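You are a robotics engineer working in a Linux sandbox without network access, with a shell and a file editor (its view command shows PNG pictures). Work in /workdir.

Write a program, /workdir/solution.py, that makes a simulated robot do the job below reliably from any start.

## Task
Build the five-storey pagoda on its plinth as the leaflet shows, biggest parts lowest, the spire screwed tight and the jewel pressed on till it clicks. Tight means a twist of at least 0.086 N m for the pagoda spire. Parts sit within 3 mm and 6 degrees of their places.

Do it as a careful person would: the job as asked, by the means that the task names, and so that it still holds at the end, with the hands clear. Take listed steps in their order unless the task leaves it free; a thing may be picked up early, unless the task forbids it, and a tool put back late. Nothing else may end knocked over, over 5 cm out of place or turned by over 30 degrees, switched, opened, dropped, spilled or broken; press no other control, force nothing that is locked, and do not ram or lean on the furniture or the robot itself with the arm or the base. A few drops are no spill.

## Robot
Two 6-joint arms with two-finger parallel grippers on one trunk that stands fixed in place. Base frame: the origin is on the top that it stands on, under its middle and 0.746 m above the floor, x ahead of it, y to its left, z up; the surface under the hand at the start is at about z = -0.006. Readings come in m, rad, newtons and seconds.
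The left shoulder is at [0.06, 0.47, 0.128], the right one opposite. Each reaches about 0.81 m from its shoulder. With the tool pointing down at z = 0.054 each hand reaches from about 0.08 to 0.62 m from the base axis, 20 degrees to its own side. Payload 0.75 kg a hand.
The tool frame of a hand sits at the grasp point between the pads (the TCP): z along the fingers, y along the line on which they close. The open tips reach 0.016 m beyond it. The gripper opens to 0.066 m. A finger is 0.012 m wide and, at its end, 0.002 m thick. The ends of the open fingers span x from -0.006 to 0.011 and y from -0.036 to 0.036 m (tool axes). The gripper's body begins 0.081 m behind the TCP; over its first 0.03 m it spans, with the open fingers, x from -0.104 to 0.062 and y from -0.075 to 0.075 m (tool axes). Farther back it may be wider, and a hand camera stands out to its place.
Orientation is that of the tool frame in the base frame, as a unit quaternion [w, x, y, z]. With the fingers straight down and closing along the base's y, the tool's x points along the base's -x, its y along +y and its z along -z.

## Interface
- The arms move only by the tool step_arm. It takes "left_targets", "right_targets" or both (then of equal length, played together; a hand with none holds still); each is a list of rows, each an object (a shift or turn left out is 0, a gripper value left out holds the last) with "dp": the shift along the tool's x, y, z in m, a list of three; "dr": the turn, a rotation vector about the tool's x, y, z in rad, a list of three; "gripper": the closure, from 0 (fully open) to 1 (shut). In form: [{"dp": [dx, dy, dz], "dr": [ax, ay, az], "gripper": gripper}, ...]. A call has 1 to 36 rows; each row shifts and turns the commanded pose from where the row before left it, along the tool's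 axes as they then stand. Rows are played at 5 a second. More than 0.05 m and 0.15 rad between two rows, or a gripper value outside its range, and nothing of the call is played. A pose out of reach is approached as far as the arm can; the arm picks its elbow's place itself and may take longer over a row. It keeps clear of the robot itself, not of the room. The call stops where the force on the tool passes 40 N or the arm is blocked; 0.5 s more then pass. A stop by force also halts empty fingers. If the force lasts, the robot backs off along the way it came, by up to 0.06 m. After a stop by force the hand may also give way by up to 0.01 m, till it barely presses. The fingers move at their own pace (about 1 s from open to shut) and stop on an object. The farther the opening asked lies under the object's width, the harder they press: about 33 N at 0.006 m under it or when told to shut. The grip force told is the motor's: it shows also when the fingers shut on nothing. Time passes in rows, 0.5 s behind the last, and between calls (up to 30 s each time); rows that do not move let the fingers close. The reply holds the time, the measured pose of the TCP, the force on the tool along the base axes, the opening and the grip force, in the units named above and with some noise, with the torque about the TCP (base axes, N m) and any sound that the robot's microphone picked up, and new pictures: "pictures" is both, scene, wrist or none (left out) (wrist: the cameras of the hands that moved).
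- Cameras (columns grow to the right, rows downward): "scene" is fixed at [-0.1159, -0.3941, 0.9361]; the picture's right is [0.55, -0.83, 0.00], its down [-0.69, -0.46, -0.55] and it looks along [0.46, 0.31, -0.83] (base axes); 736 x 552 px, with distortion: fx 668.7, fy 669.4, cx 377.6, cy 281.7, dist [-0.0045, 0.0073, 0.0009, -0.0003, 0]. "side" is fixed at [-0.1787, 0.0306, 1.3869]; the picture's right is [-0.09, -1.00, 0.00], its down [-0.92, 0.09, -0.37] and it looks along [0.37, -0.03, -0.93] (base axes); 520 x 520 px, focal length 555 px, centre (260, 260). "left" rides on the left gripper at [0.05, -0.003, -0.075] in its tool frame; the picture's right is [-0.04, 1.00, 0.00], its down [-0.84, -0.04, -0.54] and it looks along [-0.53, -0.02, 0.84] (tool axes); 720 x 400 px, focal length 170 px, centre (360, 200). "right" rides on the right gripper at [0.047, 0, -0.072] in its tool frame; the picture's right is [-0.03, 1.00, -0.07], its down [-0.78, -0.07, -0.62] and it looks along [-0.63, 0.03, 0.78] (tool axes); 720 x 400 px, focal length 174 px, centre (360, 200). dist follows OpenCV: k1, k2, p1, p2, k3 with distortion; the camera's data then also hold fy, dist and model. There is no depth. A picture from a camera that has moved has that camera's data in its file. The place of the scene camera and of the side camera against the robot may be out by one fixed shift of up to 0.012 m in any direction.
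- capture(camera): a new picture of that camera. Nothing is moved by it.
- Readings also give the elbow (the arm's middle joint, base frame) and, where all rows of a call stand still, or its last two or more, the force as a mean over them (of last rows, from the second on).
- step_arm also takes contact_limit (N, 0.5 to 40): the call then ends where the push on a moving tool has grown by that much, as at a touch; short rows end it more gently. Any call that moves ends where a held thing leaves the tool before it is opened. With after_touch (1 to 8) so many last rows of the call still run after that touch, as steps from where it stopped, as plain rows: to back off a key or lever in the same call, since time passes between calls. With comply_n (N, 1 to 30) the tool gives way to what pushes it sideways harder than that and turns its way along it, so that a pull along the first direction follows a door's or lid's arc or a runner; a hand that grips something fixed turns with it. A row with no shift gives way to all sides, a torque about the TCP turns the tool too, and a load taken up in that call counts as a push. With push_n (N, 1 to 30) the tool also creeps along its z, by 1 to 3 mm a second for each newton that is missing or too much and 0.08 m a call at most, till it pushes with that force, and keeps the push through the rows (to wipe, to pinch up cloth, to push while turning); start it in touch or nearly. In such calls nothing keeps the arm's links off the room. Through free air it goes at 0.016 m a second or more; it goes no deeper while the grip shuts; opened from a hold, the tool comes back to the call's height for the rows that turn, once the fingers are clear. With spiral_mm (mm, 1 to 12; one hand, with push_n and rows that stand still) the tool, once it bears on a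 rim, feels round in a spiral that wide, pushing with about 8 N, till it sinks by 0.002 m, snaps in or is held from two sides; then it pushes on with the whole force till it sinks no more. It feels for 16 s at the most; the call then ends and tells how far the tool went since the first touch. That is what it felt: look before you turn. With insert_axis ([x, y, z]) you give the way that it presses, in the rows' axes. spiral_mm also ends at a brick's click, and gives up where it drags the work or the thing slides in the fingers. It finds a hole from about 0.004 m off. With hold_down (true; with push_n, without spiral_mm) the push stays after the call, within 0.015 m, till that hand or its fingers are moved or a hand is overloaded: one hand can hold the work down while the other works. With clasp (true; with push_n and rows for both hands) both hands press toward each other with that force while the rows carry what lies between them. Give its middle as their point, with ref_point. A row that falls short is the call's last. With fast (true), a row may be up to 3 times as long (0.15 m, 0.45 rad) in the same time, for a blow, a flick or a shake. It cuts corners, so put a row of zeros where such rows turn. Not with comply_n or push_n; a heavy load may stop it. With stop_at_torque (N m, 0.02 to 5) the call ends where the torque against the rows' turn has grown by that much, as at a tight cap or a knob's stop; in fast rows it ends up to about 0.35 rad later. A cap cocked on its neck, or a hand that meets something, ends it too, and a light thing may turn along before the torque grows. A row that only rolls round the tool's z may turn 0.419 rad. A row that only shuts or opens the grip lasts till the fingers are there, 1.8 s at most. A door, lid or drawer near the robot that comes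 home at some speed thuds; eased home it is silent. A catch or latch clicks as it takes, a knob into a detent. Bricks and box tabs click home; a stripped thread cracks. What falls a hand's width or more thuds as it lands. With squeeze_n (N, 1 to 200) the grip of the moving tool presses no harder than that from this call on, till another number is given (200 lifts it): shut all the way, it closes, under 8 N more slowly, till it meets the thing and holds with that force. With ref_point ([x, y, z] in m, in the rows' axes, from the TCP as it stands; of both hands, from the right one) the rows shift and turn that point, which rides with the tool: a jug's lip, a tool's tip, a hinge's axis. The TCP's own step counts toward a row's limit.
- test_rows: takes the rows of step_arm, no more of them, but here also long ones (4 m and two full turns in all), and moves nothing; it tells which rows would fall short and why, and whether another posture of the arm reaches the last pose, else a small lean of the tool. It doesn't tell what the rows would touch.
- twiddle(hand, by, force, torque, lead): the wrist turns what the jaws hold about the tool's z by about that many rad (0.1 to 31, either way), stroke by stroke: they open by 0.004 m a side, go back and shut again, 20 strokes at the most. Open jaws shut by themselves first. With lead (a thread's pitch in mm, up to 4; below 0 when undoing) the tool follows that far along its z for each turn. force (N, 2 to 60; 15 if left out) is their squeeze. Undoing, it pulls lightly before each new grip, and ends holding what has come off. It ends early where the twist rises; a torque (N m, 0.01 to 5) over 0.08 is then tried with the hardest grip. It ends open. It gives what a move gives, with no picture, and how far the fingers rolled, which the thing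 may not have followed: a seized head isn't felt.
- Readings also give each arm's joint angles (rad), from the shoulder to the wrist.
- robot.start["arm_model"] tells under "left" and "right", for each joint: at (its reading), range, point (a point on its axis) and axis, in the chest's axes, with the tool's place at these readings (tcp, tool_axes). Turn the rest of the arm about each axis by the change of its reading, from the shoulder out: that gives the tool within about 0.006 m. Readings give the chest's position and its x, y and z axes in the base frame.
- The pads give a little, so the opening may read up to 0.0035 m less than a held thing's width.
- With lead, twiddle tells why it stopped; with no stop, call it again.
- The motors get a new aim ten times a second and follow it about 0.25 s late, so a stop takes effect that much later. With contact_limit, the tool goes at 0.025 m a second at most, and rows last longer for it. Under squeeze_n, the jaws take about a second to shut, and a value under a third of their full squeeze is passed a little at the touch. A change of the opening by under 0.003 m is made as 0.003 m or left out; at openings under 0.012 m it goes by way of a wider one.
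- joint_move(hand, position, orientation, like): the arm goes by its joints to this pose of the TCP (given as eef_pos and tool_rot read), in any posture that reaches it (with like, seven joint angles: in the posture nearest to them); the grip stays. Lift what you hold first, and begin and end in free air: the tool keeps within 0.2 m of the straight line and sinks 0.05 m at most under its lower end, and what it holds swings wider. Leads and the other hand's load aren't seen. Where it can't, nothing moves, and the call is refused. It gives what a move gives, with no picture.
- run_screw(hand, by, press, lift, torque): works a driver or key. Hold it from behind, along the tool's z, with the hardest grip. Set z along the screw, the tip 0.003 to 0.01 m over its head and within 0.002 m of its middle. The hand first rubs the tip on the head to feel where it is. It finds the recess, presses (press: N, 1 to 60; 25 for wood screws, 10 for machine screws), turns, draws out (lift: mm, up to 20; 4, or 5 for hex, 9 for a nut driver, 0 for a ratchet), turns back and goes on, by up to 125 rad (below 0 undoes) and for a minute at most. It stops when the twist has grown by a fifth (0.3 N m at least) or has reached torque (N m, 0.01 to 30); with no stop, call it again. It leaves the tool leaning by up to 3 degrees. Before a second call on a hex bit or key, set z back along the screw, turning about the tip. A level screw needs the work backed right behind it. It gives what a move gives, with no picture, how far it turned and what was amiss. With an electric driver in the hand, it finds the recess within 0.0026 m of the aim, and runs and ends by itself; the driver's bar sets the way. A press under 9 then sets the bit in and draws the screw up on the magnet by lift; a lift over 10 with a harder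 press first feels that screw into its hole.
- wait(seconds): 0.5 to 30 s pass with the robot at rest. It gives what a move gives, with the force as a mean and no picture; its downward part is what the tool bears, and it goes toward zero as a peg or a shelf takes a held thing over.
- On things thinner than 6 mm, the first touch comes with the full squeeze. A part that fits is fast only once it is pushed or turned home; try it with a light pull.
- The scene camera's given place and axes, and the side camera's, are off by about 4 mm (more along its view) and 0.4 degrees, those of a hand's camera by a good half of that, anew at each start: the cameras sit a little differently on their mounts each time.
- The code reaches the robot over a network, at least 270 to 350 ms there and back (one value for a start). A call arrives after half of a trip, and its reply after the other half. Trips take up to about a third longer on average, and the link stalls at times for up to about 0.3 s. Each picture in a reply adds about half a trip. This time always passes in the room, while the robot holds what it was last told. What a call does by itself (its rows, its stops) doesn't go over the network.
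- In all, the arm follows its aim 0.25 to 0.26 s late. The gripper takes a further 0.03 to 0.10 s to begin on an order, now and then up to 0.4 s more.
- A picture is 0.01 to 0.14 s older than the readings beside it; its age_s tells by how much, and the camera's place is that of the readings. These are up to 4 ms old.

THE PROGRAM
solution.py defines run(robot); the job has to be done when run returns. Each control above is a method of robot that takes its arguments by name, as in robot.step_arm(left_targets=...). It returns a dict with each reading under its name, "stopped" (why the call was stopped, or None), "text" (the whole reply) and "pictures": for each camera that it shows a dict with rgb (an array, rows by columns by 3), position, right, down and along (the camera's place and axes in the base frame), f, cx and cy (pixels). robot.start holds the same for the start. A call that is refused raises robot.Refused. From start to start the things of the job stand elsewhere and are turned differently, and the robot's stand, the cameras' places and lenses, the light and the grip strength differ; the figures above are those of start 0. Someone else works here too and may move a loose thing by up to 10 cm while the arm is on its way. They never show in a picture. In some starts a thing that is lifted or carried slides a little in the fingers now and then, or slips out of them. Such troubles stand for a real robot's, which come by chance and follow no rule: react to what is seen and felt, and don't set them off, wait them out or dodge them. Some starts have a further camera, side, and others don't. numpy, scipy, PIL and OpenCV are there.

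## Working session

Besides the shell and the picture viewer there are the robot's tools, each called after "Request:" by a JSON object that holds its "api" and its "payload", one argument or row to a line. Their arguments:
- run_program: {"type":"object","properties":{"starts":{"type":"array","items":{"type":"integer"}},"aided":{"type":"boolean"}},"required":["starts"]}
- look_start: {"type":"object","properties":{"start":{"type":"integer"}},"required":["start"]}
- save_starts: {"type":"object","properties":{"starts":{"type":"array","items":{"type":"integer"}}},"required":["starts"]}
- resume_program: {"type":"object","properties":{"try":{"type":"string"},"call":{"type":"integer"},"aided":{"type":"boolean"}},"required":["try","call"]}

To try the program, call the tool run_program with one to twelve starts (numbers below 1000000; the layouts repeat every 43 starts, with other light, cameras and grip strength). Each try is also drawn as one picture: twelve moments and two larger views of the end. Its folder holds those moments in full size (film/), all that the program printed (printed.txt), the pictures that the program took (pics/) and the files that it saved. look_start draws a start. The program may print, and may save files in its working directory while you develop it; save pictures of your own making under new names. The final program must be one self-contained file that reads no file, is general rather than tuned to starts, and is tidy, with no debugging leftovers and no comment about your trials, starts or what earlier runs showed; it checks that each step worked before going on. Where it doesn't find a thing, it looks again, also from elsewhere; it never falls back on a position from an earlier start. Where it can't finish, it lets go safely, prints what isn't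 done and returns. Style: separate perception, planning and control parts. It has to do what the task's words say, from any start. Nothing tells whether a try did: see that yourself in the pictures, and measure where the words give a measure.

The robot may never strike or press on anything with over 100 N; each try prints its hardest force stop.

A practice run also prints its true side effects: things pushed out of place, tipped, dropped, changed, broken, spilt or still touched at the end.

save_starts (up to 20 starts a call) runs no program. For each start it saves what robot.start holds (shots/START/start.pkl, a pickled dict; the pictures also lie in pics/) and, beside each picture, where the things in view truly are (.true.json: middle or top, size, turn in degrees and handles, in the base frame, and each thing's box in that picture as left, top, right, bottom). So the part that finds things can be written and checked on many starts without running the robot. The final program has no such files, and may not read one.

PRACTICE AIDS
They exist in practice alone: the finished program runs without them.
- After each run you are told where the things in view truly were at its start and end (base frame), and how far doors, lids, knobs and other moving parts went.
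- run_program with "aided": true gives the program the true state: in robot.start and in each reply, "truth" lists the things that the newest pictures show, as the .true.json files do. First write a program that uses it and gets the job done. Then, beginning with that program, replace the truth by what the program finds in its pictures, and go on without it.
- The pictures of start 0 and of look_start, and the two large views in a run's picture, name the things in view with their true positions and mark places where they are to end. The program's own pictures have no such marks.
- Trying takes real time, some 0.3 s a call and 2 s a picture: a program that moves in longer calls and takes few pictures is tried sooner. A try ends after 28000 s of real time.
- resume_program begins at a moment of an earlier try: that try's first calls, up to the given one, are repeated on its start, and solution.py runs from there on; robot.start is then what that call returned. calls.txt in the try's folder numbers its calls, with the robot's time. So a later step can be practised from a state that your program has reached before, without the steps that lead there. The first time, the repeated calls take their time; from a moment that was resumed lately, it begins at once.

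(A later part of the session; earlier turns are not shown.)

```bash
cd /workdir && cat src/25_arm.py src/30_estimate.py src/35_sight.py
```

```text
# ======================================================================================================
# Perception: the arms' geometry and readings
# ======================================================================================================

JOINTS = [0, 1, 3, 4, 5, 6]  # the third of the seven reported angles is no joint on these arms


class Linkage:
    """Forward and inverse kinematics of one arm, as its motors read it. At zero it stands straight up."""

    AXES = np.array([Z, Y, Y, Z, Y, Z])

    def __init__(self, start, hand):
        model = start["arm_model"][hand]
        points = np.array([*np.array(model["point"])[JOINTS], model["tcp"]]) + start["chest position"]
        self.hand, self.limits = hand, np.array(model["range"])[JOINTS]
        self.signs = np.where(self.AXES[:, 2], np.sign(model["axis"][0][2]), 1)  # the arms count mirror-wise
        self.foot, self.shoulder = points[:2]
        self.links, rotation = np.empty((6, 3)), np.eye(3)
        for i, reading in enumerate(np.array(model["at"])[JOINTS] * self.signs):
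            rotation = rotation @ turn(self.AXES[i] * reading)
            self.links[i] = (points[i + 1] - points[i]) @ rotation
        self.links[np.abs(self.links) < 2 * MM] = 0

    def chain(self, joints):
        """The tool's pose, and a point on and the direction of each joint's axis."""
        rotation, place = np.eye(3), self.foot
        pivots, axes = np.empty((6, 3)), np.empty((6, 3))
        for i, vector in enumerate(self.AXES * joints[:, None]):
            pivots[i], axes[i] = place, rotation @ self.AXES[i]
            rotation = rotation @ turn(vector)
            place = place + rotation @ self.links[i]
        return frame(rotation, place), pivots, axes

    def forward(self, joints):
        return self.chain(joints)[0]

    def jacobian(self, joints):
        """The tool's pose, and its twist in its own axes for each joint."""
        pose, pivots, axes = self.chain(joints)
        back = pose[:3, :3]
        return pose, np.c_[cross(axes, pose[:3, 3] - pivots) @ back, axes @ back].T

    def allows(self, joints, margin):
        return ((joints > self.limits[:, 0] + margin) & (joints < self.limits[:, 1] - margin)).all()

    def solve(self, goal):
        """The joint angles, elbow up and wrist bent forward, that bring the tool to `goal`, or None."""
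        upper, lower = norm(self.links[1]), self.links[2:4, 2].sum()
        wrist = goal[:3, 3] - goal[:3, 2] * self.links[4:, 2].sum() - self.shoulder
        cosine = (wrist @ wrist - upper ** 2 - lower ** 2) / (2 * upper * lower)
        if abs(cosine) > 1:
            return None
        bend, crank = np.arccos(cosine), angle(self.links[1], Z)
        lean = angle(wrist, Z) - np.arctan2(lower * np.sin(bend), upper + lower * cosine)
        rest = (turn(Z * heading(wrist)) @ turn(Y * (lean + bend))).T @ goal[:3, :3]
        return np.array([heading(wrist), lean - crank, bend + crank, heading(rest[:, 2]),
                         angle(rest[:, 2], Z), np.arctan2(rest[2, 1], -rest[2, 0])])

    def read(self, reply):
        """Joint angles from a reply, refined by its more finely rounded tool position."""
        joints = np.array(reply[f"{self.hand}_joint angles"])[JOINTS] * self.signs
        told = frame(Rotation.from_quat(np.roll(reply[f"{self.hand}_tool_rot"], -1)).as_matrix(),
                     reply[f"{self.hand}_eef_pos"])
        pose, slopes = self.jacobian(joints)
        trust = np.array([3.0] * 3 + [0.4] * 3)
        slopes, miss = slopes * trust[:, None], untwist(inverse(pose) @ told) * trust
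        return joints + np.linalg.solve(slopes.T @ slopes + np.eye(6), slopes.T @ miss)
# ======================================================================================================
# Perception: one filter over the kit's scale, the arms' reading errors and the parts' poses
# ======================================================================================================

GROUND_CELL = 0.002
GROUND = np.moveaxis(np.mgrid[-0.1:0.66:GROUND_CELL, -0.62:0.62:GROUND_CELL], 0, -1)


class Filter:
    """An extended Kalman filter over named vectors and poses. A pose's error is a twist in its own axes."""

    def __init__(self, sizes):
        ends = np.cumsum(list(sizes.values()))
        self.slots = {key: slice(end - size, end) for (key, size), end in zip(sizes.items(), ends)}
        self.values, self.cov = {}, np.zeros((ends[-1], ends[-1]))

    def select(self, key):
        return np.eye(len(self.cov))[self.slots[key]]

    def put(self, key, value, own, slopes=None):
        """Sets a quantity. Its error follows the others' by `slopes` and has the covariance `own` on top."""
        slot = self.slots[key]
        slopes = 0 * self.select(key) if slopes is None else slopes
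        shared = slopes @ self.cov
        self.cov[slot], self.cov[:, slot] = shared, shared.T
        self.cov[slot, slot] = shared @ slopes.T + own
        self.values[key] = value

    def doubt(self, slopes):
        return slopes @ self.cov @ slopes.T

    def update(self, slopes, information, pull):
        gain = self.cov @ slopes.T @ np.linalg.inv(np.eye(len(pull)) + information @ self.doubt(slopes))
        step = gain @ pull
        self.cov = self.cov - gain @ information @ slopes @ self.cov
        carry = np.eye(len(step))
        for key, value in self.values.items():
            slot = self.slots[key]
            if value.ndim == 2:
                self.values[key] = value @ twist(step[slot])
                carry[slot, slot] = adjoint(inverse(twist(step[slot])))
            else:
                self.values[key] = value + step[slot]
        self.cov = carry @ (self.cov + self.cov.T) @ carry.T / 2


class Estimate:
    """Where the hands, their cameras and the parts truly are."""

    ERRORS = {"offset": [0.02, 0.01, 0.015, 0.04, 0.03, 0.04], "base": [0.005] * 3 + [0.004, 0.004, 1e-4]}

    def __init__(self, start):
        sizes = {"scale": 1, **{part: 6 for part in PARTS}}
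        for hand in HANDS:
            sizes.update({(hand, name): len(sd) for name, sd in self.ERRORS.items()})
            sizes.update({(hand, "mount"): 6, (hand, "play"): 6})
        self.filter = Filter(sizes)
        self.values = self.filter.values
        self.links = {hand: Linkage(start, hand) for hand in HANDS}
        self.joints, self.gaps, self.holders, self.tower = {}, {}, {}, []
        self.fixtures = {hand: (ARM_FOOT, shift(link.foot * [1, 1, 0])) for hand, link in self.links.items()}
        self.fixtures["mast"] = MAST, np.eye(4)
        self.felt = np.zeros(GROUND.shape[:2], bool)
        self.filter.put("scale", np.array([1.02]), np.array([[0.03 ** 2]]))
        self.read(start)
        for hand in HANDS:
            for name, sd in self.ERRORS.items():
                self.filter.put((hand, name), np.zeros(len(sd)), np.diag(sd) ** 2)
            shot = start["pictures"][hand]
            camera = frame_of_axes([shot["right"], shot["down"], shot["along"]], shot["position"])
            mount = inverse(self.links[hand].forward(self.joints[hand])) @ camera
            self.filter.put((hand, "mount"), mount, spread([1.5, 1.5, 3], 0.25))

    def read(self, reply):
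        for hand in HANDS:
            joints = self.links[hand].read(reply)
            kept = np.exp(-2 * norm(joints - self.joints[hand])) if hand in self.joints else 0
            key = hand, "play"  # what the error model misses; it fades as the posture changes
            self.filter.put(key, kept * self.values.get(key, np.zeros(6)), (1 - kept ** 2) * spread(0.35, 0.12),
                            kept * self.filter.select(key))
            self.joints[hand], self.gaps[hand] = joints, reply[f"{hand}_finger_gap"]

    @property
    def scale(self):
        return self.values["scale"][0]

    @property
    def sized(self):
        return np.diag([self.scale] * 3 + [1])

    @property
    def table(self):
        return self.values[PLINTH][2, 3] if PLINTH in self.values else 0.0

    @property
    def boards(self):
        """The ground cells that a board covers: its felt and the rim round that."""
        cells = binary_erosion(self.felt, iterations=2).astype(np.uint8)
        for patch in cv2.findContours(cells, cv2.RETR_EXTERNAL, cv2.CHAIN_APPROX_SIMPLE)[0]:
            cv2.fillConvexPoly(cells, cv2.convexHull(patch), 1)
        return binary_dilation(cells, iterations=4)

    def held_by(self, hand):
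        return next((part for part, holder in self.holders.items() if holder == hand), None)

    def known(self):
        return [part for part in PARTS if part in self.values]

    def loose(self):
        return [part for part in self.known() if part not in self.tower and part not in self.holders]

    def tool_and_slopes(self, hand, joints=None):
        joints, select = self.joints[hand] if joints is None else joints, self.filter.select
        pose, by_joint = self.links[hand].jacobian(joints + self.values[hand, "offset"])
        slopes = by_joint @ select((hand, "offset"))
        slopes += adjoint(inverse(pose)) @ select((hand, "base"))
        return (twist(self.values[hand, "base"]) @ pose @ twist(self.values[hand, "play"]),
                slopes + select((hand, "play")))

    def pose_and_slopes(self, key):
        """The pose in the base frame of a part or a camera mount, and how its error follows the state's."""
        own, slopes = self.values[key], self.filter.select(key)
        hand = self.holders.get(key) if key in PARTS else key[0]
        if hand is None:
            return own, slopes
        tool, tool_slopes = self.tool_and_slopes(hand)
        return tool @ own, slopes + adjoint(inverse(own)) @ tool_slopes

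    def tool(self, hand, joints=None):
        return self.tool_and_slopes(hand, joints)[0]

    def pose(self, key):
        return self.pose_and_slopes(key)[0]

    def middle(self, part):
        return apply(self.pose(part), part.shape.middle * self.scale)

    def camera(self, hand):
        return self.pose((hand, "mount"))

    def joints_for(self, hand, tool):
        """The readings at which the hand truly stands at `tool`, or None."""
        goal = inverse(twist(self.values[hand, "base"])) @ tool @ inverse(twist(self.values[hand, "play"]))
        true = self.links[hand].solve(goal)
        return None if true is None else true - self.values[hand, "offset"]

    def sighting(self, hand, part):
        """The pose in which a hand's camera should see a part, and how its error follows the state's."""
        camera, camera_slopes = self.pose_and_slopes((hand, "mount"))
        pose, slopes = self.pose_and_slopes(part)
        seen = inverse(camera) @ pose
        slopes = slopes - adjoint(inverse(seen)) @ camera_slopes
        slopes[:3] += inverse(seen)[:3, 3:] / self.scale @ self.filter.select("scale")
        return seen, slopes

    def weigh(self, fit, slopes, noise):
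        """Softens a fit's evidence by the noise of the shape models. Gives it with its surprise (chi squared)."""
        soften = np.linalg.inv(np.eye(6) + fit.information @ noise)
        information, pull = soften @ fit.information, soften @ fit.pull
        doubt = self.filter.doubt(slopes) + 1e-3 * noise
        tight, loose = (np.linalg.inv(information + np.linalg.inv(cov)) for cov in (doubt, doubt + spread(5, 10)))
        return information, pull, pull @ (loose - tight) @ pull

    def locate(self, part, pose):
        """Notes a newly found part. The plinth stands level on the table and begins the tower."""
        self.holders.pop(part, None)
        if part is PLINTH:
            level = frame(turn(Z * heading(pose[:, 0])), [*pose[:2, 3], self.table])
            self.filter.put(part, level, spread([50, 50, 10], [0.1, 0.1, 30]))
            self.tower = [part]
        else:
            self.filter.put(part, pose, spread(10, 15))

    def loosen(self, part, own):
        self.filter.put(part, self.values[part], own, self.filter.select(part))

    def unsettle(self, part):
        if part in self.tower:
            self.shake_tower(slide=50)
        else:
            self.loosen(part, spread(10, 15))

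    def forget(self, part):
        self.holders.pop(part, None)
        self.values.pop(part, None)

    def attach(self, part, hand, in_hand, own):
        """Notes that a hand holds a part; the covariance `own` is in the tool's axes."""
        self.filter.put(part, in_hand, adjoint(inverse(in_hand)) @ own @ adjoint(inverse(in_hand)).T)
        self.holders[part] = hand

    def let_slide(self, hand):
        """Allows for a held part having crept along the pads."""
        part = self.held_by(hand)
        if part:
            back = adjoint(inverse(self.values[part]) @ shift(0.01 * Z))
            self.loosen(part, back @ spread([0.3, 0.02, 0.3], [0.05, 0.5, 0.05]) @ back.T)

    def release(self, part, own):
        pose, slopes = self.pose_and_slopes(part)
        self.holders.pop(part)
        self.filter.put(part, pose, own, slopes)

    def stack(self, part, relative, own):
        """Notes that a part now sits on the tower, at the pose `relative` to the part under it."""
        pose, slopes = self.pose_and_slopes(self.tower[-1])
        self.holders.pop(part, None)
        self.filter.put(part, pose @ relative, own, adjoint(inverse(relative)) @ slopes)
        self.tower.append(part)

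    def shake_tower(self, slide=1.0, wind=0.5):
        """Allows for the tower having slid as a whole under a touch, and for the play in each of its joints."""
        for level, base in enumerate(self.tower):
            push = sum(self.filter.select(part).T @ adjoint(inverse(self.values[part]) @ self.values[base])
                       for part in self.tower[level:])
            own = (spread([0.15, 0.15, 0.02], [0.03, 0.03, wind]) if level
                   else spread([slide, slide, 0.02], [0.01, 0.01, slide]))
            self.filter.cov += push @ own @ push.T

    def winding(self, part):
        """How far a square part of the tower is turned against the plinth."""
        return wrap(heading(self.pose(part)[:, 0]) - heading(self.pose(PLINTH)[:, 0]), np.pi / 2)

    def wind_tower(self, top):
        """Expects the tower to be wound evenly within its play, with the top roof at the angle `top`."""
        squares = [part for part in self.tower if not part.round]
        for part, share in zip(squares, np.linspace(0, 1, len(squares))):
            self.values[part] = self.values[part] @ spin(Z * (top * share - self.winding(part)))
        self.shake_tower(wind=0.8)

    def seat(self, yaw=0.0):
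        """Where the next part belongs: on the tower's top, square with the plinth but for `yaw`."""
        top = self.tower[-1]
        return frame(turn(Z * (heading(self.pose(PLINTH)[:, 0]) + (0 if top.round else self.winding(top)) + yaw)),
                     apply(self.pose(top), Z * top.seat * self.scale))
# ======================================================================================================
# Perception: following and finding the parts in the hand cameras' pictures
# ======================================================================================================

FINGER_COLOUR, STONE_COLOUR = np.array([30.4, 28.7, 26.8]), np.array([146.0, 146.0, 146.0])
GOOD_FIT = 0.65

Finding = namedtuple("Finding", "merit part fit")


def lattice(count):
    """Points that fill the square from -1 to 1."""
    return np.array(list(itertools.product(np.linspace(-1, 1, count), repeat=2)))


def resting_poses(part, tumbled):
    """The ways in which a part can rest on a level surface, with its middle over the origin."""
    turns = [turn(Z * yaw * DEG) for yaw in range(0, 1 if part.round else 90, 10)]
    if part.round or (tumbled and part.kind == "storey"):
        turns += [turn(Z * yaw * DEG) @ turn(Y * np.pi / 2) for yaw in range(0, 360, 15)]
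    return [frame(rotation, [*-(rotation @ part.shape.middle)[:2], -(part.shape.points @ rotation[2]).min()])
            for rotation in turns]


class Sight:
    """One picture of a hand camera, read against the estimate as it stands."""

    def __init__(self, estimate, hand, picture):
        self.estimate, self.hand, self.picture = estimate, hand, picture
        self.seen = {}

    def things(self, but=()):
        """What stands in front of the camera, as (shape, pose) in its axes."""
        estimate, back = self.estimate, inverse(self.estimate.camera(self.hand))
        return ([(make_fingers(estimate.gaps[hand]), back @ estimate.tool(hand)) for hand in HANDS]
                + [(shape, back @ pose) for shape, pose in estimate.fixtures.values()]
                + [(part.shape, back @ estimate.pose(part) @ estimate.sized)
                   for part in estimate.known() if part not in but])

    def colours_of(self, material):
        pixels = (lattice(120) + 1) / 2 * (self.picture.size - 1)
        shown = (self.picture.cast(self.things(), pixels)[1] == material).reshape(120, 120)
        return self.picture.colours(pixels.reshape(120, 120, 2))[binary_erosion(shown)]

    def fit_fingers(self):
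        """Learns from the fingers' outline how the camera sits on the hand."""
        estimate, key = self.estimate, (self.hand, "mount")
        slopes = -adjoint(estimate.values[key]) @ estimate.filter.select(key)
        fit = self.picture.fit(make_fingers(estimate.gaps[self.hand]), inverse(estimate.values[key]),
                               2 * estimate.filter.doubt(slopes) + spread(0.5, 0.05))
        if fit and fit.quality > GOOD_FIT:
            estimate.filter.update(slopes, *estimate.weigh(fit, slopes, spread(0.3, 0.2))[:2])

    def fit(self, part, start, doubt, others):
        fit = self.picture.fit(part.shape, start, doubt, others, self.estimate.scale)
        if fit and 0.4 < fit.quality < 0.8:
            fit = self.picture.fit(part.shape, fit.pose, doubt, others, self.estimate.scale)
        return fit if fit and fit.quality > GOOD_FIT and fit.count > (20 if part is JEWEL else 45) else None

    def absorb(self, part, fit, may_have_moved=True):
        """Feeds the filter with a fit. A fit far off the estimate is dropped, or shows a move."""
        estimate = self.estimate
        expected, slopes = estimate.sighting(self.hand, part)
        gap = inverse(expected) @ fit.pose
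        back = adjoint(frame(gap[:3, :3]))
        information = back @ fit.information @ back.T
        fit = fit._replace(information=information, pull=back @ fit.pull + information @ untwist(gap))
        to_camera = inverse(fit.pose)[:3, 3]
        blur = (0.1 * MM + 0.0012 * norm(to_camera)) * (1.5 if part.round else 1)
        lean = blur / part.shape.radius / DEG
        about_middle = adjoint(shift(part.shape.middle))
        noise = about_middle @ spread(blur / MM, [lean, lean, 90 if part.round else lean]) @ about_middle.T
        noise[:3, :3] += np.outer(to_camera, to_camera) * (blur / part.shape.radius) ** 2
        information, pull, surprise = estimate.weigh(fit, slopes, noise)
        if surprise > 30:
            if fit.quality < 0.7 or not may_have_moved:
                return
            estimate.unsettle(part)
            slopes = estimate.sighting(self.hand, part)[1]
        estimate.filter.update(slopes, information, pull)
        self.seen[part] = fit.quality, surprise

    def follow(self, part, may_have_moved):
        """Looks for a part where it is expected."""
        expected, slopes = self.estimate.sighting(self.hand, part)
        middle = apply(expected, part.shape.middle)
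        if (norm(middle) > min(0.45, 0.1 + 10 * part.shape.radius)
                or not self.picture.contains(self.picture.project(middle))):
            return
        others, about_middle = self.things([part]), adjoint(shift(part.shape.middle))
        for slack in [spread(0.7, 1.5), spread(4, 10)][:1 + may_have_moved]:
            doubt = 2 * self.estimate.filter.doubt(slopes) + about_middle @ slack @ about_middle.T
            fit = self.fit(part, expected, doubt, others)
            if fit:
                self.absorb(part, fit, may_have_moved)
                return

    def follow_all(self, focus=()):
        eye = self.estimate.camera(self.hand)[:3, 3]
        for part in sorted(self.estimate.known(),
                           key=lambda part: norm(self.estimate.pose(part)[:3, 3] - eye) / part.shape.radius):
            self.follow(part, part in focus)

    def ground_view(self, height, but=()):
        """The picture laid onto the ground cells at some height: their colours, and which of them it shows
        with no known thing in the way."""
        camera = self.estimate.camera(self.hand)
        places = np.dstack([GROUND, np.full(GROUND.shape[:2], height)])
        seen = apply(inverse(camera), places)
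        pixels = self.picture.project(seen)
        free = (self.picture.contains(pixels, 2) & (seen[..., 2] > 0.02)
                & (norm(GROUND - camera[:2, 3], axis=2) < min(0.3, 1.3 * (camera[2, 3] - height))))
        free[free] = np.isinf(self.picture.cast(self.things(but), pixels[free])[0])
        return self.picture.colours(pixels), binary_erosion(free, iterations=2)

    def map_boards(self):
        colours, free = self.ground_view(self.estimate.table + BOARD_HEIGHT)
        self.estimate.felt[free] = likeness(colours[free], 0)[:, FELT] > 0.5

    def table_warmths(self):
        colours, free = self.ground_view(self.estimate.table)
        suits = likeness(colours[free], 0)
        return warmth_of(colours[free][suits[:, [RED, FELT, PAPER, ROBOT]].max(1, initial=0) < 0.3])

    def spots(self, part, but=()):
        """Places that look like this kind of part and that no known thing explains, best first."""
        height = self.level_of(part) + (0.005 if part.round else 0.02)
        colours, free = self.ground_view(height, but)
        suits = likeness(colours[free], self.picture.table_warmth)

        def share(material, blur):
            image = np.zeros(free.shape, np.float32)
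            image[free] = suits[:, material]
            return gaussian_filter(image, blur / GROUND_CELL)

        if part is PLINTH:
            response = 1.5 * (1.4 * share(STONE, 0.027) - 0.9 * share(STONE, 0.009)) * share(WOOD, 0.009)
        else:
            response = share(BRASS if part.round else RED, 0.0045 if part is JEWEL else 0.014)
        peaks = (response == maximum_filter(response, 13)) & (response > 0.12)
        return [np.r_[place, height] for place in GROUND[peaks][np.argsort(-response[peaks])][:8]]

    def level_of(self, part):
        """About how high a part's foot is: in the tower, or else on the table or on a board."""
        if part in self.estimate.tower:
            return self.estimate.pose(part)[2, 3]
        return self.estimate.table + (0 if part is PLINTH else 0.6 * BOARD_HEIGHT)

    def match(self, part, pose, others, reach):
        """Slides a part's silhouette over the picture to where its colours suit best: (score, pose there)."""
        picture, back = self.picture, inverse(self.estimate.camera(self.hand))
        seen = back @ pose @ self.estimate.sized
        corners = picture.project(apply(seen, part.bulk.points))
        pixels = corners.min(0) + (lattice(24) + 1) / 2 * np.ptp(corners, axis=0)
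        material = picture.cast([(part.shape, seen)], pixels)[1]
        shown = (material != ROOM) & picture.contains(pixels) & np.isinf(picture.cast(others, pixels)[0])
        slides = np.c_[lattice(15), np.zeros(225)] * reach
        middles = picture.project(apply(back, apply(pose, part.shape.middle) + slides))
        suits = picture.suits_at(pixels[shown] + (middles - middles[112])[:, None], material[shown])
        weights = np.where(np.isin(material[shown], (TILE, STONE)), 0.25, 1)
        scores = (suits - 0.4) @ weights * np.prod(np.ptp(corners, axis=0))
        return scores.max(), shift(slides[scores.argmax()]) @ pose

    def exposure(self, part, seen, others):
        """The share of a part, at a pose in the camera's axes, that the picture shows."""
        points = apply(seen @ self.estimate.sized, skin(part.bulk))
        pixels = self.picture.project(points)
        return np.mean(self.picture.contains(pixels) & (self.picture.cast(others, pixels)[0] > points[:, 2]))

    def recognise(self, spot, parts, but=()):
        """Which of the parts lies at a spot: a finding, or None."""
        estimate, others = self.estimate, self.things(but)
        camera, camera_slopes = estimate.pose_and_slopes((self.hand, "mount"))
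        level, findings = self.level_of(parts[0]), []
        for part in parts:
            matches = [(0, shift([*spot[:2], level]) @ pose) for pose in resting_poses(part, len(parts) == 1)]
            for reach, kept in (0.032 if part is SPIRE else 0.012, 8), (0.004, 6 if part is JEWEL else 2):
                matches = sorted((self.match(part, pose, others[:2], reach) for _, pose in matches),
                                 key=lambda entry: -entry[0])[:kept]
            for score, pose in matches:
                start, back = inverse(camera) @ pose, adjoint(frame(pose[:3, :3].T, part.shape.middle))
                if score <= 0 or self.exposure(part, start, others) < (0.5 if part is PLINTH else 0.8):
                    continue
                doubt = (back @ spread(4, [6, 6, 10]) @ back.T
                         + estimate.filter.doubt(adjoint(inverse(start)) @ camera_slopes) / 4)
                fit = self.fit(part, start, doubt, others)
                if fit:
                    found = camera @ fit.pose
                    lowest = apply(found @ estimate.sized, part.shape.points)[:, 2].min()
                    foot = (lowest + found[2, 3]) / 2 if found[2, 2] > 0.9 else lowest
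                    off = (foot - level) / (0.004 + np.sqrt(np.trace(doubt[:3, :3]) - 3 * 0.004 ** 2))
                    findings.append(Finding(fit.quality - 0.02 * off ** 2, part, fit))
        if not findings:
            return None
        kind = max(findings, key=lambda finding: finding.fit.count * (finding.fit.quality - 0.5)).part.kind
        best = max((finding for finding in findings if finding.part.kind == kind), key=lambda finding: finding.merit)
        return best if best.merit > 0.7 else None

    def search(self, parts, doubted=()):
        """Looks for those of some parts, all of one look, that aren't seen yet, at the spots that no other
        known thing explains but the doubted ones."""
        estimate, parts = self.estimate, [part for part in parts if part not in self.seen]
        but = [*parts, *doubted]
        findings = [self.recognise(spot, parts, but) for spot in (self.spots(parts[0], but) if parts else ())]
        for _, part, fit in sorted(filter(None, findings), key=lambda finding: -finding.merit):
            found = estimate.camera(self.hand) @ fit.pose
            rivals = [other for other in estimate.loose()
                      if norm(estimate.middle(other) - apply(found, part.shape.middle)) < 0.015]
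            if part in self.seen or set(rivals) & set(self.seen):
                continue
            for rival in rivals:
                estimate.forget(rival)
            if part in estimate.tower:
                yaw = heading((inverse(found) @ estimate.pose(part))[:, 0])
                fit = self.fit(part, fit.pose @ spin(Z * (yaw - wrap(yaw, np.pi / 2))), spread(1, 1), self.things(but))
            else:
                estimate.locate(part, found)
            if fit:
                self.absorb(part, fit)

    def take_stock(self):
        """Finds the loose storeys and roofs that are new, have been moved, or were taken for others."""
        loose = [part for part in STOREYS + ROOFS if part not in [*self.estimate.tower, *self.estimate.holders]]
        self.search(loose)

    def leaflet_votes(self, stands):
        """How well the picture suits the leaflet at each stand (x, y, yaw): paper inside its rim, none outside."""
        across, up = np.linspace(-0.19, 0.19, 8), np.linspace(0.15, 0.9, 4)
        marks = np.array(box(across, (0.04, 0.3), (1,)) + box((-0.195, 0.195), up, (1,))
                         + box(across, (-0.06,), (-1,)) + box((-0.23, 0.23), up - 0.1, (-1,)))
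        flat = stands[:, :2] @ [[1], [1j]] + np.exp(1j * stands[:, 2:]) * (0.186 * marks[:, 1] + 1j * marks[:, 0])
        heights = self.estimate.table + 0.265 * marks[:, 1].clip(0) + 0 * flat.real
        seen = apply(inverse(self.estimate.camera(self.hand)), np.stack([flat.real, flat.imag, heights], -1))
        pixels = self.picture.project(seen)
        shown = self.picture.contains(pixels) * (1 - self.picture.suits_at(pixels, ROBOT))
        return (shown * (self.picture.suits_at(pixels, PAPER) - 0.45)) @ marks[:, 2]
```

```bash
cd /workdir && cat src/40_plan.py src/45_grips.py
```

```text
# ======================================================================================================
# Planning: clearances and routes
# ======================================================================================================

FULL_GAP = 0.066
JOINT_LEVERS = np.array([0.5, 0.5, 0.45, 0.3, 0.3, 0.25])  # turn a joint's angle into a length of way
TWIST_LEVERS = np.array([1, 1, 1, 0.15, 0.15, 0.15])
GAZE = unit(np.array([-0.12, 0, 1]))  # from a hand camera to the middle of what the fingers leave open
PALM = Shape([(box((-45, 64), (-79, 79), (-150, -78)), ROBOT), (box((-125, -45), (-45, 45), (-160, -76)), ROBOT)])
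LEAFLET_ZONE = Shape([(box((410, 800), (-380, 380), (0,)) + box((600, 800), (-380, 380), (265,)), PAPER)])


def pointing(yaw, tilt=0.0):
    """The tool's axes with the fingers down, then tilted toward the heading `yaw`, the camera going under."""
    return turn(Z * yaw) @ turn(Y * (np.pi - tilt))


def other_hand(hand):
    return HANDS[hand == "left"]


class Surroundings:
    """What one arm has to keep clear of, as a cloud of points. `but` names parts and hands to leave out."""

    def __init__(self, estimate, hand, but=()):
        self.estimate, self.hand, self.link = estimate, hand, estimate.links[hand]
        self.low = np.maximum(self.link.limits[:, 0] + 0.1, [-2.4, -1.3, 0.5, -2.4, 0.25, -9])
        self.high = np.minimum(self.link.limits[:, 1] - 0.1, [2.4, 9, 2.9, 2.4, 9, 9])
        things = list({"leaflet": (LEAFLET_ZONE, np.eye(4)), **estimate.fixtures}.values())
        things += [(part.bulk, estimate.pose(part) @ estimate.sized) for part in estimate.known()
                   if part not in but and estimate.holders.get(part) != hand]
        clouds, other = [apply(pose, skin(shape)) for shape, pose in things], other_hand(hand)
        if other not in but:
            elbow, _, wrist, _ = estimate.links[other].chain(estimate.joints[other])[1][2:]
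            clouds += [apply(estimate.tool(other), skin(shape)) for shape in (PALM, make_fingers(FULL_GAP))]
            clouds.append(np.linspace(elbow, wrist, 20))
        self.cloud = np.vstack(clouds)
        self.tree = cKDTree(self.cloud)

    def outward(self, place):
        return heading(place - self.link.shoulder)

    def reach(self, tool):
        """Joint angles for a pose of the tool, well inside the arm's range, or None."""
        joints = self.estimate.joints_for(self.hand, tool)
        return joints if joints is not None and ((joints > self.low) & (joints < self.high)).all() else None

    def clearance(self, joints, gap, load=None):
        """The least distance to anything of the arm, its fingers and the part that they hold."""
        estimate = self.estimate
        tool, pivots, _ = self.link.chain(joints + estimate.values[self.hand, "offset"])
        tool = twist(estimate.values[self.hand, "base"]) @ tool
        bodies = [(PALM, tool), (make_fingers(round(gap, 3)), tool)]
        if load:
            bodies.append((load.bulk, tool @ estimate.values[load] @ estimate.sized))
        least = min(0.04, apply(tool, PALM.points)[:, 2].min() - estimate.table - BOARD_HEIGHT)
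        for shape, pose in bodies:
            near = self.cloud[self.tree.query_ball_point(apply(pose, shape.middle), shape.radius + 0.03)]
            if len(near):
                least = min(least, shape.distance(apply(np.linalg.inv(pose), near)).min())
        arm = np.vstack([np.linspace(pivots[2], pivots[4], 15), np.linspace(pivots[4], apply(tool, -0.14 * Z), 4)])
        return min(least, self.tree.query(arm, distance_upper_bound=0.08)[0].min() - 0.04)

    def effort(self, tools, gap):
        """How awkward and how cramped the worst of some poses of the tool is; infinite if one can't be taken."""
        postures = [self.reach(tool) for tool in tools]
        if any(joints is None for joints in postures):
            return np.inf
        room, postures = min(self.clearance(joints, gap) for joints in postures), np.array(postures)
        margins = np.minimum(postures - self.low, self.high - postures)
        strain = np.exp(-margins / 0.15).sum(1) + np.abs(postures) @ [0, 0, 0, 0.15, 0, 0.1]
        return strain.max() + 4 * MM / room if room > 2 * MM else np.inf

    def route(self, goal):
        """Joint angles to pass on the way to `goal`: the shortest clear way of a few, else the clearest."""
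        estimate = self.estimate
        start, gap, load = estimate.joints[self.hand], estimate.gaps[self.hand], estimate.held_by(self.hand)
        ends = self.clearance(start, gap, load), self.clearance(goal, gap, load)
        paths = [np.array([start, *out, *back[::-1], goal])
                 for out, back in itertools.product(self.escapes(start), self.escapes(goal))]
        best = -np.inf, None
        for path in sorted(paths, key=lambda path: norm(np.diff(path, axis=0) * JOINT_LEVERS, axis=1).sum()):
            marks = np.r_[0, np.cumsum(norm(np.diff(path, axis=0) * JOINT_LEVERS, axis=1) + 1e-9)]
            spare = np.inf
            for gone in np.arange(0.01, marks[-1], 0.02):
                wanted = min(0.025, ends[0] + 0.1 * gone - 0.003, ends[1] + 0.1 * (marks[-1] - gone) - 0.003)
                joints = np.array([np.interp(gone, marks, column) for column in path.T])
                lowest = self.link.forward(joints)[2, 3] - estimate.table - 0.04
                over_table = lowest + max(0, 0.06 - 0.5 * min(gone, marks[-1] - gone)) - (0.04 if load else 0)
                spare = min(spare, self.clearance(joints, gap, load) - wanted, over_table)
                if spare < best[0]:
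                    break
            best = max(best, (spare, path[1:]), key=lambda entry: entry[0])
            if spare > 0:
                break
        return best[1] if best[0] > -0.015 else None

    def escapes(self, joints):
        """Ways out of a posture: none, straight up, and up and then toward or away from the shoulder."""
        tool, ways = self.estimate.tool(self.hand, joints), [[]]
        inward = unit((self.link.shoulder - tool[:3, 3]) * [1, 1, 0])
        for up, back in itertools.product((0.02, 0.06, 0.12, 0.2, 0.3), (0, 0.06, 0.15, -0.1)):
            way = [self.reach(shift(Z * min(up, 0.04)) @ tool), self.reach(shift(Z * up + inward * back) @ tool)]
            if way[1] is not None:
                ways.append([stop for stop in way if stop is not None])
        return ways

    def viewpoint(self, target, distance, yaw, tilt, lowest):
        """Joint angles from which the camera sees a target, as near to the given yaw and tilt as can be."""
        estimate = self.estimate
        eye, load = estimate.values[self.hand, "mount"][:3, 3], estimate.held_by(self.hand)
        changes = sorted(box(range(-180, 180, 15), range(-40, 70, 10)), key=lambda c: abs(c[0]) + 2 * abs(c[1]))
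        for more_yaw, more_tilt in np.array(changes) * DEG:
            tool = frame(pointing(yaw + more_yaw, tilt + more_tilt), target) @ shift(-eye - distance * GAZE)
            joints = self.reach(tool) if tool[2, 3] > estimate.table + lowest else None
            if joints is not None and self.clearance(joints, FULL_GAP, load) > 0.02:
                return joints
        return None
# ======================================================================================================
# Planning: grips, places, screwing strokes and the press
# ======================================================================================================

TIP_CORNERS = np.array([[-0.001, 0, 0.0165], [0.009, 0, 0.0165]])
PAD_MIDDLE = shift([0.003, 0, 0.008])
PRESS_TILT = -70 * DEG  # lays the backs of the shut fingers level
PRESS_POINT = frame(pointing(0, PRESS_TILT).T, [-0.0055, 0, 0.004])
STAND_OFF = shift(-0.05 * Z)

Pick = namedtuple("Pick", "cost hand grip interim")
Strokes = namedtuple("Strokes", "hand tilt first middle last")


def stance(estimate, part):
    """A part's pose with nothing arbitrary in it: a round part has its y axis level, and stands or lies flat."""
    pose = estimate.pose(part)
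    if not part.round:
        return pose
    slope = angle(pose[:3, 2], Z)
    if part is JEWEL and abs(slope - np.pi / 2) < 25 * DEG:
        slope = np.pi / 2
    rotation = turn(Z * heading(pose[:3, 2])) @ turn(Y * slope) if slope > 30 * DEG else None
    return frame(rotation, estimate.middle(part)) @ shift(-part.shape.middle * estimate.scale)


def yaws_of(part, pose=np.eye(4)):
    """The ways round in which the fingers can take a part in some pose."""
    lying = pose[2, 2] < 0.8
    return np.arange(0, 360, 180 if lying and part.round else 15 if part.round else 90) * DEG


def opening(estimate, part):
    return min(FULL_GAP, part.hold_width * estimate.scale + (0.012 if part.round else 0.016))


def peg_height(estimate):
    """How far the peg, stud or pin that takes the next part stands out over its seat."""
    tops = [apply(estimate.pose(part), Z * part.height * estimate.scale)[2] for part in estimate.tower]
    return max(tops) - estimate.seat()[2, 3]


def screwing_pose(estimate, yaw, tilt):
    return frame(pointing(yaw, tilt), apply(estimate.pose(SPIRE), Z * 0.028 * estimate.scale)) @ inverse(PAD_MIDDLE)


def pressing_pose(estimate, yaw):
    return frame(turn(Z * yaw), apply(estimate.pose(JEWEL), Z * JEWEL.height * estimate.scale)) @ inverse(PRESS_POINT)


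class Planner:
    """Chooses how to handle one part. With `whim` the choices vary, so that a retry differs from the last try."""

    def __init__(self, estimate, part, whim=0):
        self.estimate, self.part, self.whim = estimate, part, min(whim, 2) * 0.4
        self.random = np.random.default_rng(whim)
        self.around = {hand: Surroundings(estimate, hand, (part, *HANDS)) for hand in HANDS}
        self.boards, self.gap, self.seat_costs = estimate.boards, opening(estimate, part), {}

    def effort(self, hand, tools, gap):
        return self.around[hand].effort(tools, gap) + self.whim * self.random.random()

    def ground(self, points):
        cells = np.clip(((points[..., :2] - GROUND[0, 0]) / GROUND_CELL).round(), 0, np.array(self.boards.shape) - 1)
        return self.estimate.table + BOARD_HEIGHT * self.boards[tuple(cells.astype(int).T)]

    def square_grip(self, yaw, tilt):
        """The pads take a storey's peg or a roof's balcony, as low down as they can."""
        roof = self.part.kind == "roof"
        grip = frame(pointing(yaw, tilt)) @ shift([-0.003, 0, -0.013 if roof else -0.006])
        lowest = self.part.hold_low * self.estimate.scale + (0.5 * MM if roof else 3 * MM)
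        return abs(tilt) * (2 if tilt > 0 else 3), shift(Z * (lowest - apply(grip, TIP_CORNERS)[:, 2].min())) @ grip

    def round_grip(self, pose, rotation, gap):
        """The pads take a round part across its middle, reaching as far past it as the ground lets them."""
        middle = (self.part.hold_low + self.part.hold_high) / 2 * self.estimate.scale
        grip = frame(rotation, Z * middle) @ shift(-TIP_CORNERS.mean(0))
        sides = np.outer([-1, 1], [gap / 2 - 0.002, gap / 2 + 0.004]).ravel()
        tips = apply(pose @ grip, (TIP_CORNERS[:, None] + sides[:, None] * Y).reshape(-1, 3))
        floor = np.maximum(self.ground(tips) - 2 * MM, apply(pose @ self.estimate.sized, self.part.shape.points)[:, 2].min())
        bite = min(5.5 * MM, (tips[:, 2] - floor - 0.5 * MM).min() / max(0.2, -(pose @ grip)[2, 2]))
        return (4 * MM / bite if bite > 2 * MM else np.inf), grip @ shift(Z * bite)

    def grips(self, pose):
        """The ways to hold the part in some pose, as (cost, tilt in degrees, the tool in the part's axes)."""
        tilts = (30, 45, 60, 75, 90) if self.part.round else (0, 15, 30, 45, 60, 75)
        for tilt, yaw in itertools.product(sorted({*tilts, *-np.array(tilts)}), yaws_of(self.part, pose)):
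            if self.part.round:
                cost, grip = self.round_grip(pose, pointing(yaw, tilt * DEG), self.gap)
                yield cost + abs(abs(tilt) - 45) / 45, tilt, grip
            elif abs(tilt) <= 45 or self.part.kind == "storey":
                cost, grip = self.square_grip(yaw, tilt * DEG)
                yield cost, tilt, grip

    def seat(self, hand, grip):
        """The easiest way round to put the part on the tower with some grip: (cost, yaw)."""
        above, choices = shift(Z * (peg_height(self.estimate) + 0.02)), []
        for yaw in yaws_of(self.part):
            tool = self.estimate.seat(yaw) @ grip
            choices.append((self.effort(hand, [tool, above @ tool, tool @ STAND_OFF], self.gap + 0.01), yaw))
        return min(choices)

    def direct_pick(self, pose):
        """The best grip that takes the part from some pose straight to the tower."""
        best = Pick(np.inf, None, None, None)
        for (cost, tilt, grip), hand in itertools.product(sorted(self.grips(pose), key=lambda entry: entry[0]), HANDS):
            if cost < best.cost:
                cost += self.effort(hand, [pose @ grip, pose @ grip @ STAND_OFF, shift(0.05 * Z) @ pose @ grip], self.gap)
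            if cost < best.cost:
                if (hand, tilt) not in self.seat_costs:
                    self.seat_costs[hand, tilt] = self.seat(hand, grip)[0]
                best = min(best, Pick(cost + self.seat_costs[hand, tilt], hand, grip, None), key=lambda pick: pick.cost)
        return best

    def pick(self):
        """How to take the part: straight to the tower or, failing that, to an interim place. None if it can't be."""
        pose = stance(self.estimate, self.part)
        direct = self.direct_pick(pose)
        if direct.hand:
            return direct
        grips = [(cost, grip) for cost, _, grip in self.grips(pose)]
        picks = [Pick(cost + self.effort(hand, [pose @ grip, pose @ grip @ STAND_OFF], self.gap), hand, grip, None)
                 for (cost, grip), hand in itertools.product(grips, HANDS) if cost < np.inf]
        for pick in sorted((pick for pick in picks if pick.cost < np.inf), key=lambda pick: pick.cost)[:3]:
            for interim in itertools.islice(self.resting_places(pick.hand, pick.grip, pose), 12):
                if self.direct_pick(interim).hand:
                    return pick._replace(interim=interim)
        return None

    def resting_places(self, hand, grip, pose):
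        """Poses on free, level ground in which a hand can lay the part down the way that it lies in `pose`."""
        part, cloud = self.part, self.around[hand].cloud
        spots = np.array(box(np.arange(0.12, 0.45, 0.02), np.arange(-0.4, 0.41, 0.02)))
        room = cKDTree(cloud[:, :2]).query(spots)[0] - part.shape.radius
        order = np.argsort(0.2 * norm(spots - pose[:2, 3], axis=1) + 0.1 * np.abs(spots[:, 1]) - np.minimum(room, 0.06))
        tried = np.zeros((0, 2))
        for spot in spots[order][room[order] > 0.01]:
            ground = self.ground(spot + lattice(7) * (0.8 * part.shape.radius + 0.02))
            if np.ptp(ground) > 0 or (norm(tried - spot, axis=1) < 0.07).any():
                continue
            tried, choices = np.vstack([tried, spot]), []
            for yaw in np.arange(0, 360, 30) * DEG:
                laid = frame(turn(Z * yaw) @ pose[:3, :3], [*spot, 0]) @ shift(-part.shape.middle)
                laid = shift(Z * (ground[0] - apply(laid @ self.estimate.sized, part.shape.points)[:, 2].min())) @ laid
                choices.append((self.effort(hand, [laid @ grip, shift(0.05 * Z) @ laid @ grip], self.gap), laid))
            yield from (laid for cost, laid in sorted(choices, key=lambda entry: entry[0])[:3] if cost < np.inf)

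    def strokes(self):
        """The hand, the tilt and the headings of the tool that give the longest clockwise strokes on the spire."""
        choices = []
        for hand, tilt in itertools.product(HANDS, np.array([20, 30, 40, 50]) * DEG):
            middle = self.around[hand].outward(self.estimate.middle(SPIRE))

            def easy(yaw):
                return self.around[hand].effort([screwing_pose(self.estimate, yaw, tilt)], 0.05) < 1.5

            ends = [[middle, *itertools.takewhile(easy, middle + side * np.arange(0, 66, 5) * DEG)][-1]
                    for side in (1, -1)]
            if ends[0] - ends[1] > 45 * DEG:
                effort = self.effort(hand, [screwing_pose(self.estimate, yaw, tilt) for yaw in ends], 0.05)
                choices.append((ends[1] - ends[0] + abs(tilt - 30 * DEG) + 0.5 * effort,
                                Strokes(hand, tilt, ends[0], middle, ends[1])))
        return min(choices)[1] if choices else None

    def press(self):
        """The hand and the heading of the tool for pressing on the jewel: (cost, hand, yaw)."""
        tools = {yaw: pressing_pose(self.estimate, yaw) for yaw in np.arange(0, 360, 10) * DEG}
        return min((self.effort(hand, [tool, shift(0.02 * Z) @ tool @ STAND_OFF], 0), hand, yaw)
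                   for hand in HANDS for yaw, tool in tools.items())
```

```bash
cd /workdir && cat src/50_control.py
```

```text
# ======================================================================================================
# Control
# ======================================================================================================

class Setback(Exception):
    """A step did not work out."""


def leeway(side_mm, up_mm, tilt_deg, yaw_deg):
    return np.array([side_mm * MM, side_mm * MM, up_mm * MM, tilt_deg * DEG, tilt_deg * DEG, yaw_deg * DEG])


def timing(length, pace):
    """How far along a way each row gets, speeding up to `pace` metres a row and slowing down again."""
    for count in itertools.count(2):
        steps = np.minimum(pace, 0.003 + 0.007 * np.minimum(np.arange(count), np.arange(count)[::-1]))
        if steps.sum() >= length:
            return np.cumsum(steps) * length / steps.sum()


class Arm:
    """Drives one arm. Rows move a commanded pose, which each joint follows only across a band of slack."""

    HALF_SLACK = np.array([3.2, 10, 4.5, 1.5, 2, 2]) * 1e-3
    FRICTION = np.array([0.07, 0.4, 0.38, 0.04, 0.06, 0.04])  # N m, as it shows in the force readings
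    STIFFNESS = np.array([85, 300, 230, 85, 200, 20])  # N m a radian
    ROW_LIMITS = 0.049, 0.149
    SHIFT_SCATTER, TURN_SCATTER = 0.3 * MM, 3e-3  # of where a call lands; the second only if its rows turn

    def __init__(self, robot, estimate, hand):
        self.robot, self.estimate, self.hand = robot, estimate, hand
        self.link = estimate.links[hand]
        self.command = self.link.forward(self.joints)
        self.slack = self.HALF_SLACK.copy()
        self.slack_cov = np.array([np.diag([0.01, 0.25 * half]) ** 2 for half in self.slack])  # middle, half width
        self.random = np.random.default_rng(0)
        self.lift, self.sounds = 0.0, ""

    @property
    def joints(self):
        return self.estimate.joints[self.hand]

    @property
    def tool(self):
        return self.estimate.tool(self.hand)

    @property
    def gap(self):
        return self.estimate.gaps[self.hand]

    @property
    def bearing(self):
        """How hard something pushes the tool up, beyond what the joints' friction can account for."""
        pose, slopes = self.link.jacobian(self.joints)
        return self.lift - np.abs(np.linalg.solve(slopes, np.r_[pose[2, :3], 0, 0, 0])) @ self.FRICTION

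    def call(self, rows, **options):
        try:
            reply = self.robot.step_arm(**{f"{self.hand}_targets": rows}, **options)
        except self.robot.Refused as refusal:
            raise Setback(f"a move was refused ({refusal})") from refusal
        self.estimate.read(reply)
        self.lift = reply[f"{self.hand}_ft_force"][2]
        self.sounds += reply.get("heard") or ""
        reply["cut short"] = bool(reply["stopped"]) or "out of reach" in reply["text"]
        if reply["cut short"]:
            self.anchor()
        load = self.estimate.held_by(self.hand)
        if load and self.gap < 0.8 * load.hold_width - 2 * MM:
            self.estimate.release(load, spread(20, 30))
            raise Setback(f"the {load.name} slipped out of the fingers")
        return reply

    def anchor(self):
        """After a call that was cut short, the command stands about where the arm does."""
        self.command = self.link.forward(self.joints)
        self.slack_cov[:, 0, 0] = 0.01 ** 2

    def lead(self):
        """How far the command is ahead of each joint, and the joints' answer to a twist of the tool."""
        pose, slopes = self.link.jacobian(self.joints)
        answer = np.linalg.inv(slopes)
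        return answer @ untwist(inverse(pose) @ self.command), answer

    def play(self, poses, free=True, **options):
        """Commands a list of poses, one for each row. A move through free air teaches the slack."""
        before, rows = self.joints, []
        for pose in poses:
            count = int(max(norm(untwist(inverse(self.command) @ pose).reshape(2, 3), axis=1) / self.ROW_LIMITS)) + 1
            for left in range(count, 0, -1):
                step = (untwist(inverse(self.command) @ pose) / left).round(4)
                self.command = self.command @ twist(step)
                rows.append({"dp": step[:3].tolist(), "dr": step[3:].tolist()})
        for first in range(0, len(rows), 36):
            reply = self.call(rows[first:first + 36], **options)
            if reply["cut short"]:
                return reply
        if free and self.bearing < 2.5:
            self.learn(self.joints - before, free, any(any(row["dr"]) for row in rows))
        return reply

    def learn(self, moved, ways, turned):
        """A joint that was dragged has come to rest at the trailing edge of its band."""
        lead, answer = self.lead()
        if ways is True:
            ways = np.where(np.abs(moved) > 0.0012, np.sign(moved), np.sign(lead) * (np.abs(lead) > self.slack))
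        scatter = (answer ** 2 @ np.repeat([self.SHIFT_SCATTER, self.TURN_SCATTER * turned], 3) ** 2) + 0.0005 ** 2
        self.slack_cov += np.diag([0.004, 0.001]) ** 2 * min(1, moved @ moved + 0.01)
        middles = np.zeros(6)
        for i in np.flatnonzero(ways):
            slope = np.array([-1, ways[i]])
            gain = self.slack_cov[i] @ slope / (slope @ self.slack_cov[i] @ slope + scatter[i])
            middles[i], growth = gain * (lead[i] - ways[i] * self.slack[i])
            self.slack[i] = np.clip(self.slack[i] + growth, 0.3 * self.HALF_SLACK[i], 2 * self.HALF_SLACK[i])
            self.slack_cov[i] -= np.outer(gain, slope @ self.slack_cov[i])
        self.command = self.command @ twist(np.linalg.solve(answer, middles))

    def follow(self, path, pace, free=True, **options):
        """Goes through a list of joint angles at about `pace` metres a row, easing in and out."""
        before = self.joints
        path = np.array([before, *path])
        marks = np.r_[0, np.cumsum(norm(np.diff(path, axis=0) * JOINT_LEVERS, axis=1) + 1e-9)]
        targets = np.array([np.interp(timing(marks[-1], pace), marks, column) for column in path.T]).T
        changes = np.diff(np.vstack([before, targets]), axis=0)
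        ways = np.sign(changes) * (np.ptp(path, axis=0) > 0.0015)
        return self.play([self.link.forward(aim) for aim in targets + ways * self.slack],
                         free and tuple(ways[-1]), **options)

    def glide(self, goal, pace, **options):
        """Takes the tool along a straight line, as far as the arm reaches."""
        start, path = self.tool, [self.joints]
        count = int(norm(untwist(inverse(start) @ goal) * TWIST_LEVERS) / 0.01) + 1
        for share in np.arange(1, count + 1) / count:
            joints = self.estimate.joints_for(self.hand, between(start, goal, share))
            if joints is None or not self.link.allows(joints, 0.02) or np.abs(joints - path[-1]).max() > 1:
                break
            path.append(joints)
        return self.follow(path, pace, **options)

    def miss(self, goal, carried):
        """How far a frame that rides on the tool is from where the goal would put it, along the base axes."""
        now = self.tool @ carried
        return adjoint(frame(now[:3, :3])) @ untwist(inverse(now) @ goal @ carried)

    def nudge(self, goal, carried, allowed, free=True):
        """One small shift without a turn: the one that the slack model expects to land nearest to the goal."""
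        lead, answer = self.lead()
        miss = self.miss(goal, carried) / allowed
        slopes = (adjoint(frame((self.tool @ carried)[:3, :3]) @ inverse(carried)) @ np.linalg.inv(answer)
                  / allowed[:, None])
        chance = self.random.normal(size=(12, 15))
        chance = np.vstack([chance, -chance])
        bands = np.einsum("jab,njb->nja", np.linalg.cholesky(self.slack_cov), chance[:, 3:].reshape(-1, 6, 2))
        slack, best = np.abs(self.slack + bands[..., 1]), np.zeros((1, 3))
        lead = np.clip(lead + bands[..., 0], -slack, slack) + chance[:, :3] * self.SHIFT_SCATTER @ answer[:, :3].T
        for width in 0.008, 0.003, 0.001, 0.0004:
            steps = (best + width * self.random.normal(size=(1000 // len(best), *best.shape))).reshape(-1, 3)
            leads = lead + (steps @ answer[:, :3].T)[:, None]
            left = miss - (leads - np.clip(leads, -slack, slack)) @ slopes.T
            best = steps[np.argsort((left ** 2).mean((1, 2)) + 200 * (steps ** 2).sum(1))[:10]]
        return self.play([self.command @ shift(best[0] * share) for share in (0.6, 1)], free)

    def settle(self, goal, allowed, carried=np.eye(4), tries=5):
        """Corrects until a frame that rides on the tool is within `allowed` (a twist in base axes), or is borne."""
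        for _ in range(tries):
            miss = self.miss(goal, carried) / allowed
            if max(norm(miss[:3]), norm(miss[3:])) < 1 or self.bearing > 2.5:
                return
            if norm(miss[3:]) < 1:
                self.nudge(goal, carried, allowed)
            else:
                self.glide(goal, 0.005)

    def lower(self, goal, carried, lowest, step):
        """Goes straight down over a goal, step by step, till something bears the tool or it is at the height
        `lowest`. Gives the height over the goal that is left."""
        height = -self.miss(goal, carried)[2]
        for _ in range(int((height - lowest) / step) + 8):
            if height < lowest:
                break
            aim = shift(Z * max(lowest - 0.0015, height - step)) @ goal
            reply = self.nudge(aim, carried, leeway(0.5, 0.8, 1.2, 1.2), free=False)
            before, height = height, -self.miss(goal, carried)[2]
            if reply["cut short"] or self.bearing > (1.8 if before - height < 0.7 * MM else 6):
                break
        return height

    def press(self, goal, carried, more):
        """Presses down harder by `more` newtons, and stays over the goal while the joints give."""
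        slopes = adjoint(frame((self.tool @ carried)[:3, :3]) @ inverse(carried)) @ self.link.jacobian(self.joints)[1]
        change = (0.8 * np.linalg.solve(slopes, self.miss(goal, carried) * [1, 1, 0, 1, 1, 1])
                  - more * slopes[2] / self.STIFFNESS)
        aim = self.link.solve(self.command)
        return self.play([self.link.forward(aim + change * share) for share in (0.5, 1)], free=False)

    def open_to(self, gap):
        return self.call([{"gripper": float(np.clip(1 - gap / FULL_GAP, 0, 1))}])


class Body:
    """Both arms with their cameras. One arm works at a time while the other waits out of its way."""

    def __init__(self, robot):
        self.estimate = Estimate(robot.start)
        self.arms = {hand: Arm(robot, self.estimate, hand) for hand in HANDS}
        self.gains, self.table_warmths, self.working = {}, dict.fromkeys(HANDS, 0.5), None
        for hand in HANDS:
            colours = Sight(self.estimate, hand, Picture(robot.start["pictures"][hand])).colours_of(FINGER)
            self.gains[hand] = FINGER_COLOUR / colours[colours.sum(1) <= np.percentile(colours.sum(1), 60)].mean(0)

    def look(self, hand, focus=()):
        """Takes a picture and follows the known parts in it. Those in `focus` may have moved."""
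        shot = self.arms[hand].call([{}], pictures="wrist")["pictures"][hand]
        self.estimate.let_slide(hand)
        sight = Sight(self.estimate, hand, Picture(shot, self.gains[hand], self.table_warmths[hand]))
        sight.follow_all(focus)
        return sight

    def travel(self, hand, joints):
        if joints is None:
            raise Setback(f"the {hand} arm can't reach there")
        if self.working == other_hand(hand):
            self.park(self.working)
        self.working = hand
        path = Surroundings(self.estimate, hand).route(joints)
        if path is None:
            raise Setback(f"the {hand} arm has no clear way")
        if self.arms[hand].follow(path, 0.022 if self.estimate.held_by(hand) else 0.032)["stopped"]:
            raise Setback(f"the {hand} arm was stopped on its way")

    def bring(self, hand, tool):
        self.travel(hand, self.estimate.joints_for(hand, tool))

    def park(self, hand):
        link = self.estimate.links[hand]
        self.travel(hand, link.solve(frame(pointing(0), link.shoulder + [0.24, 0, 0.14])))
        self.working = None

    def view(self, hand, target, distance, aside=0.0, tilt=10 * DEG, focus=()):
        """Looks at a target from some distance, turned by `aside` from the way out from the shoulder."""
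        around = Surroundings(self.estimate, hand, HANDS)
        self.travel(hand, around.viewpoint(np.array(target), distance, around.outward(target) + aside, tilt,
                                           lowest=min(0.11, 0.45 * distance)))
        return self.look(hand, focus)
```

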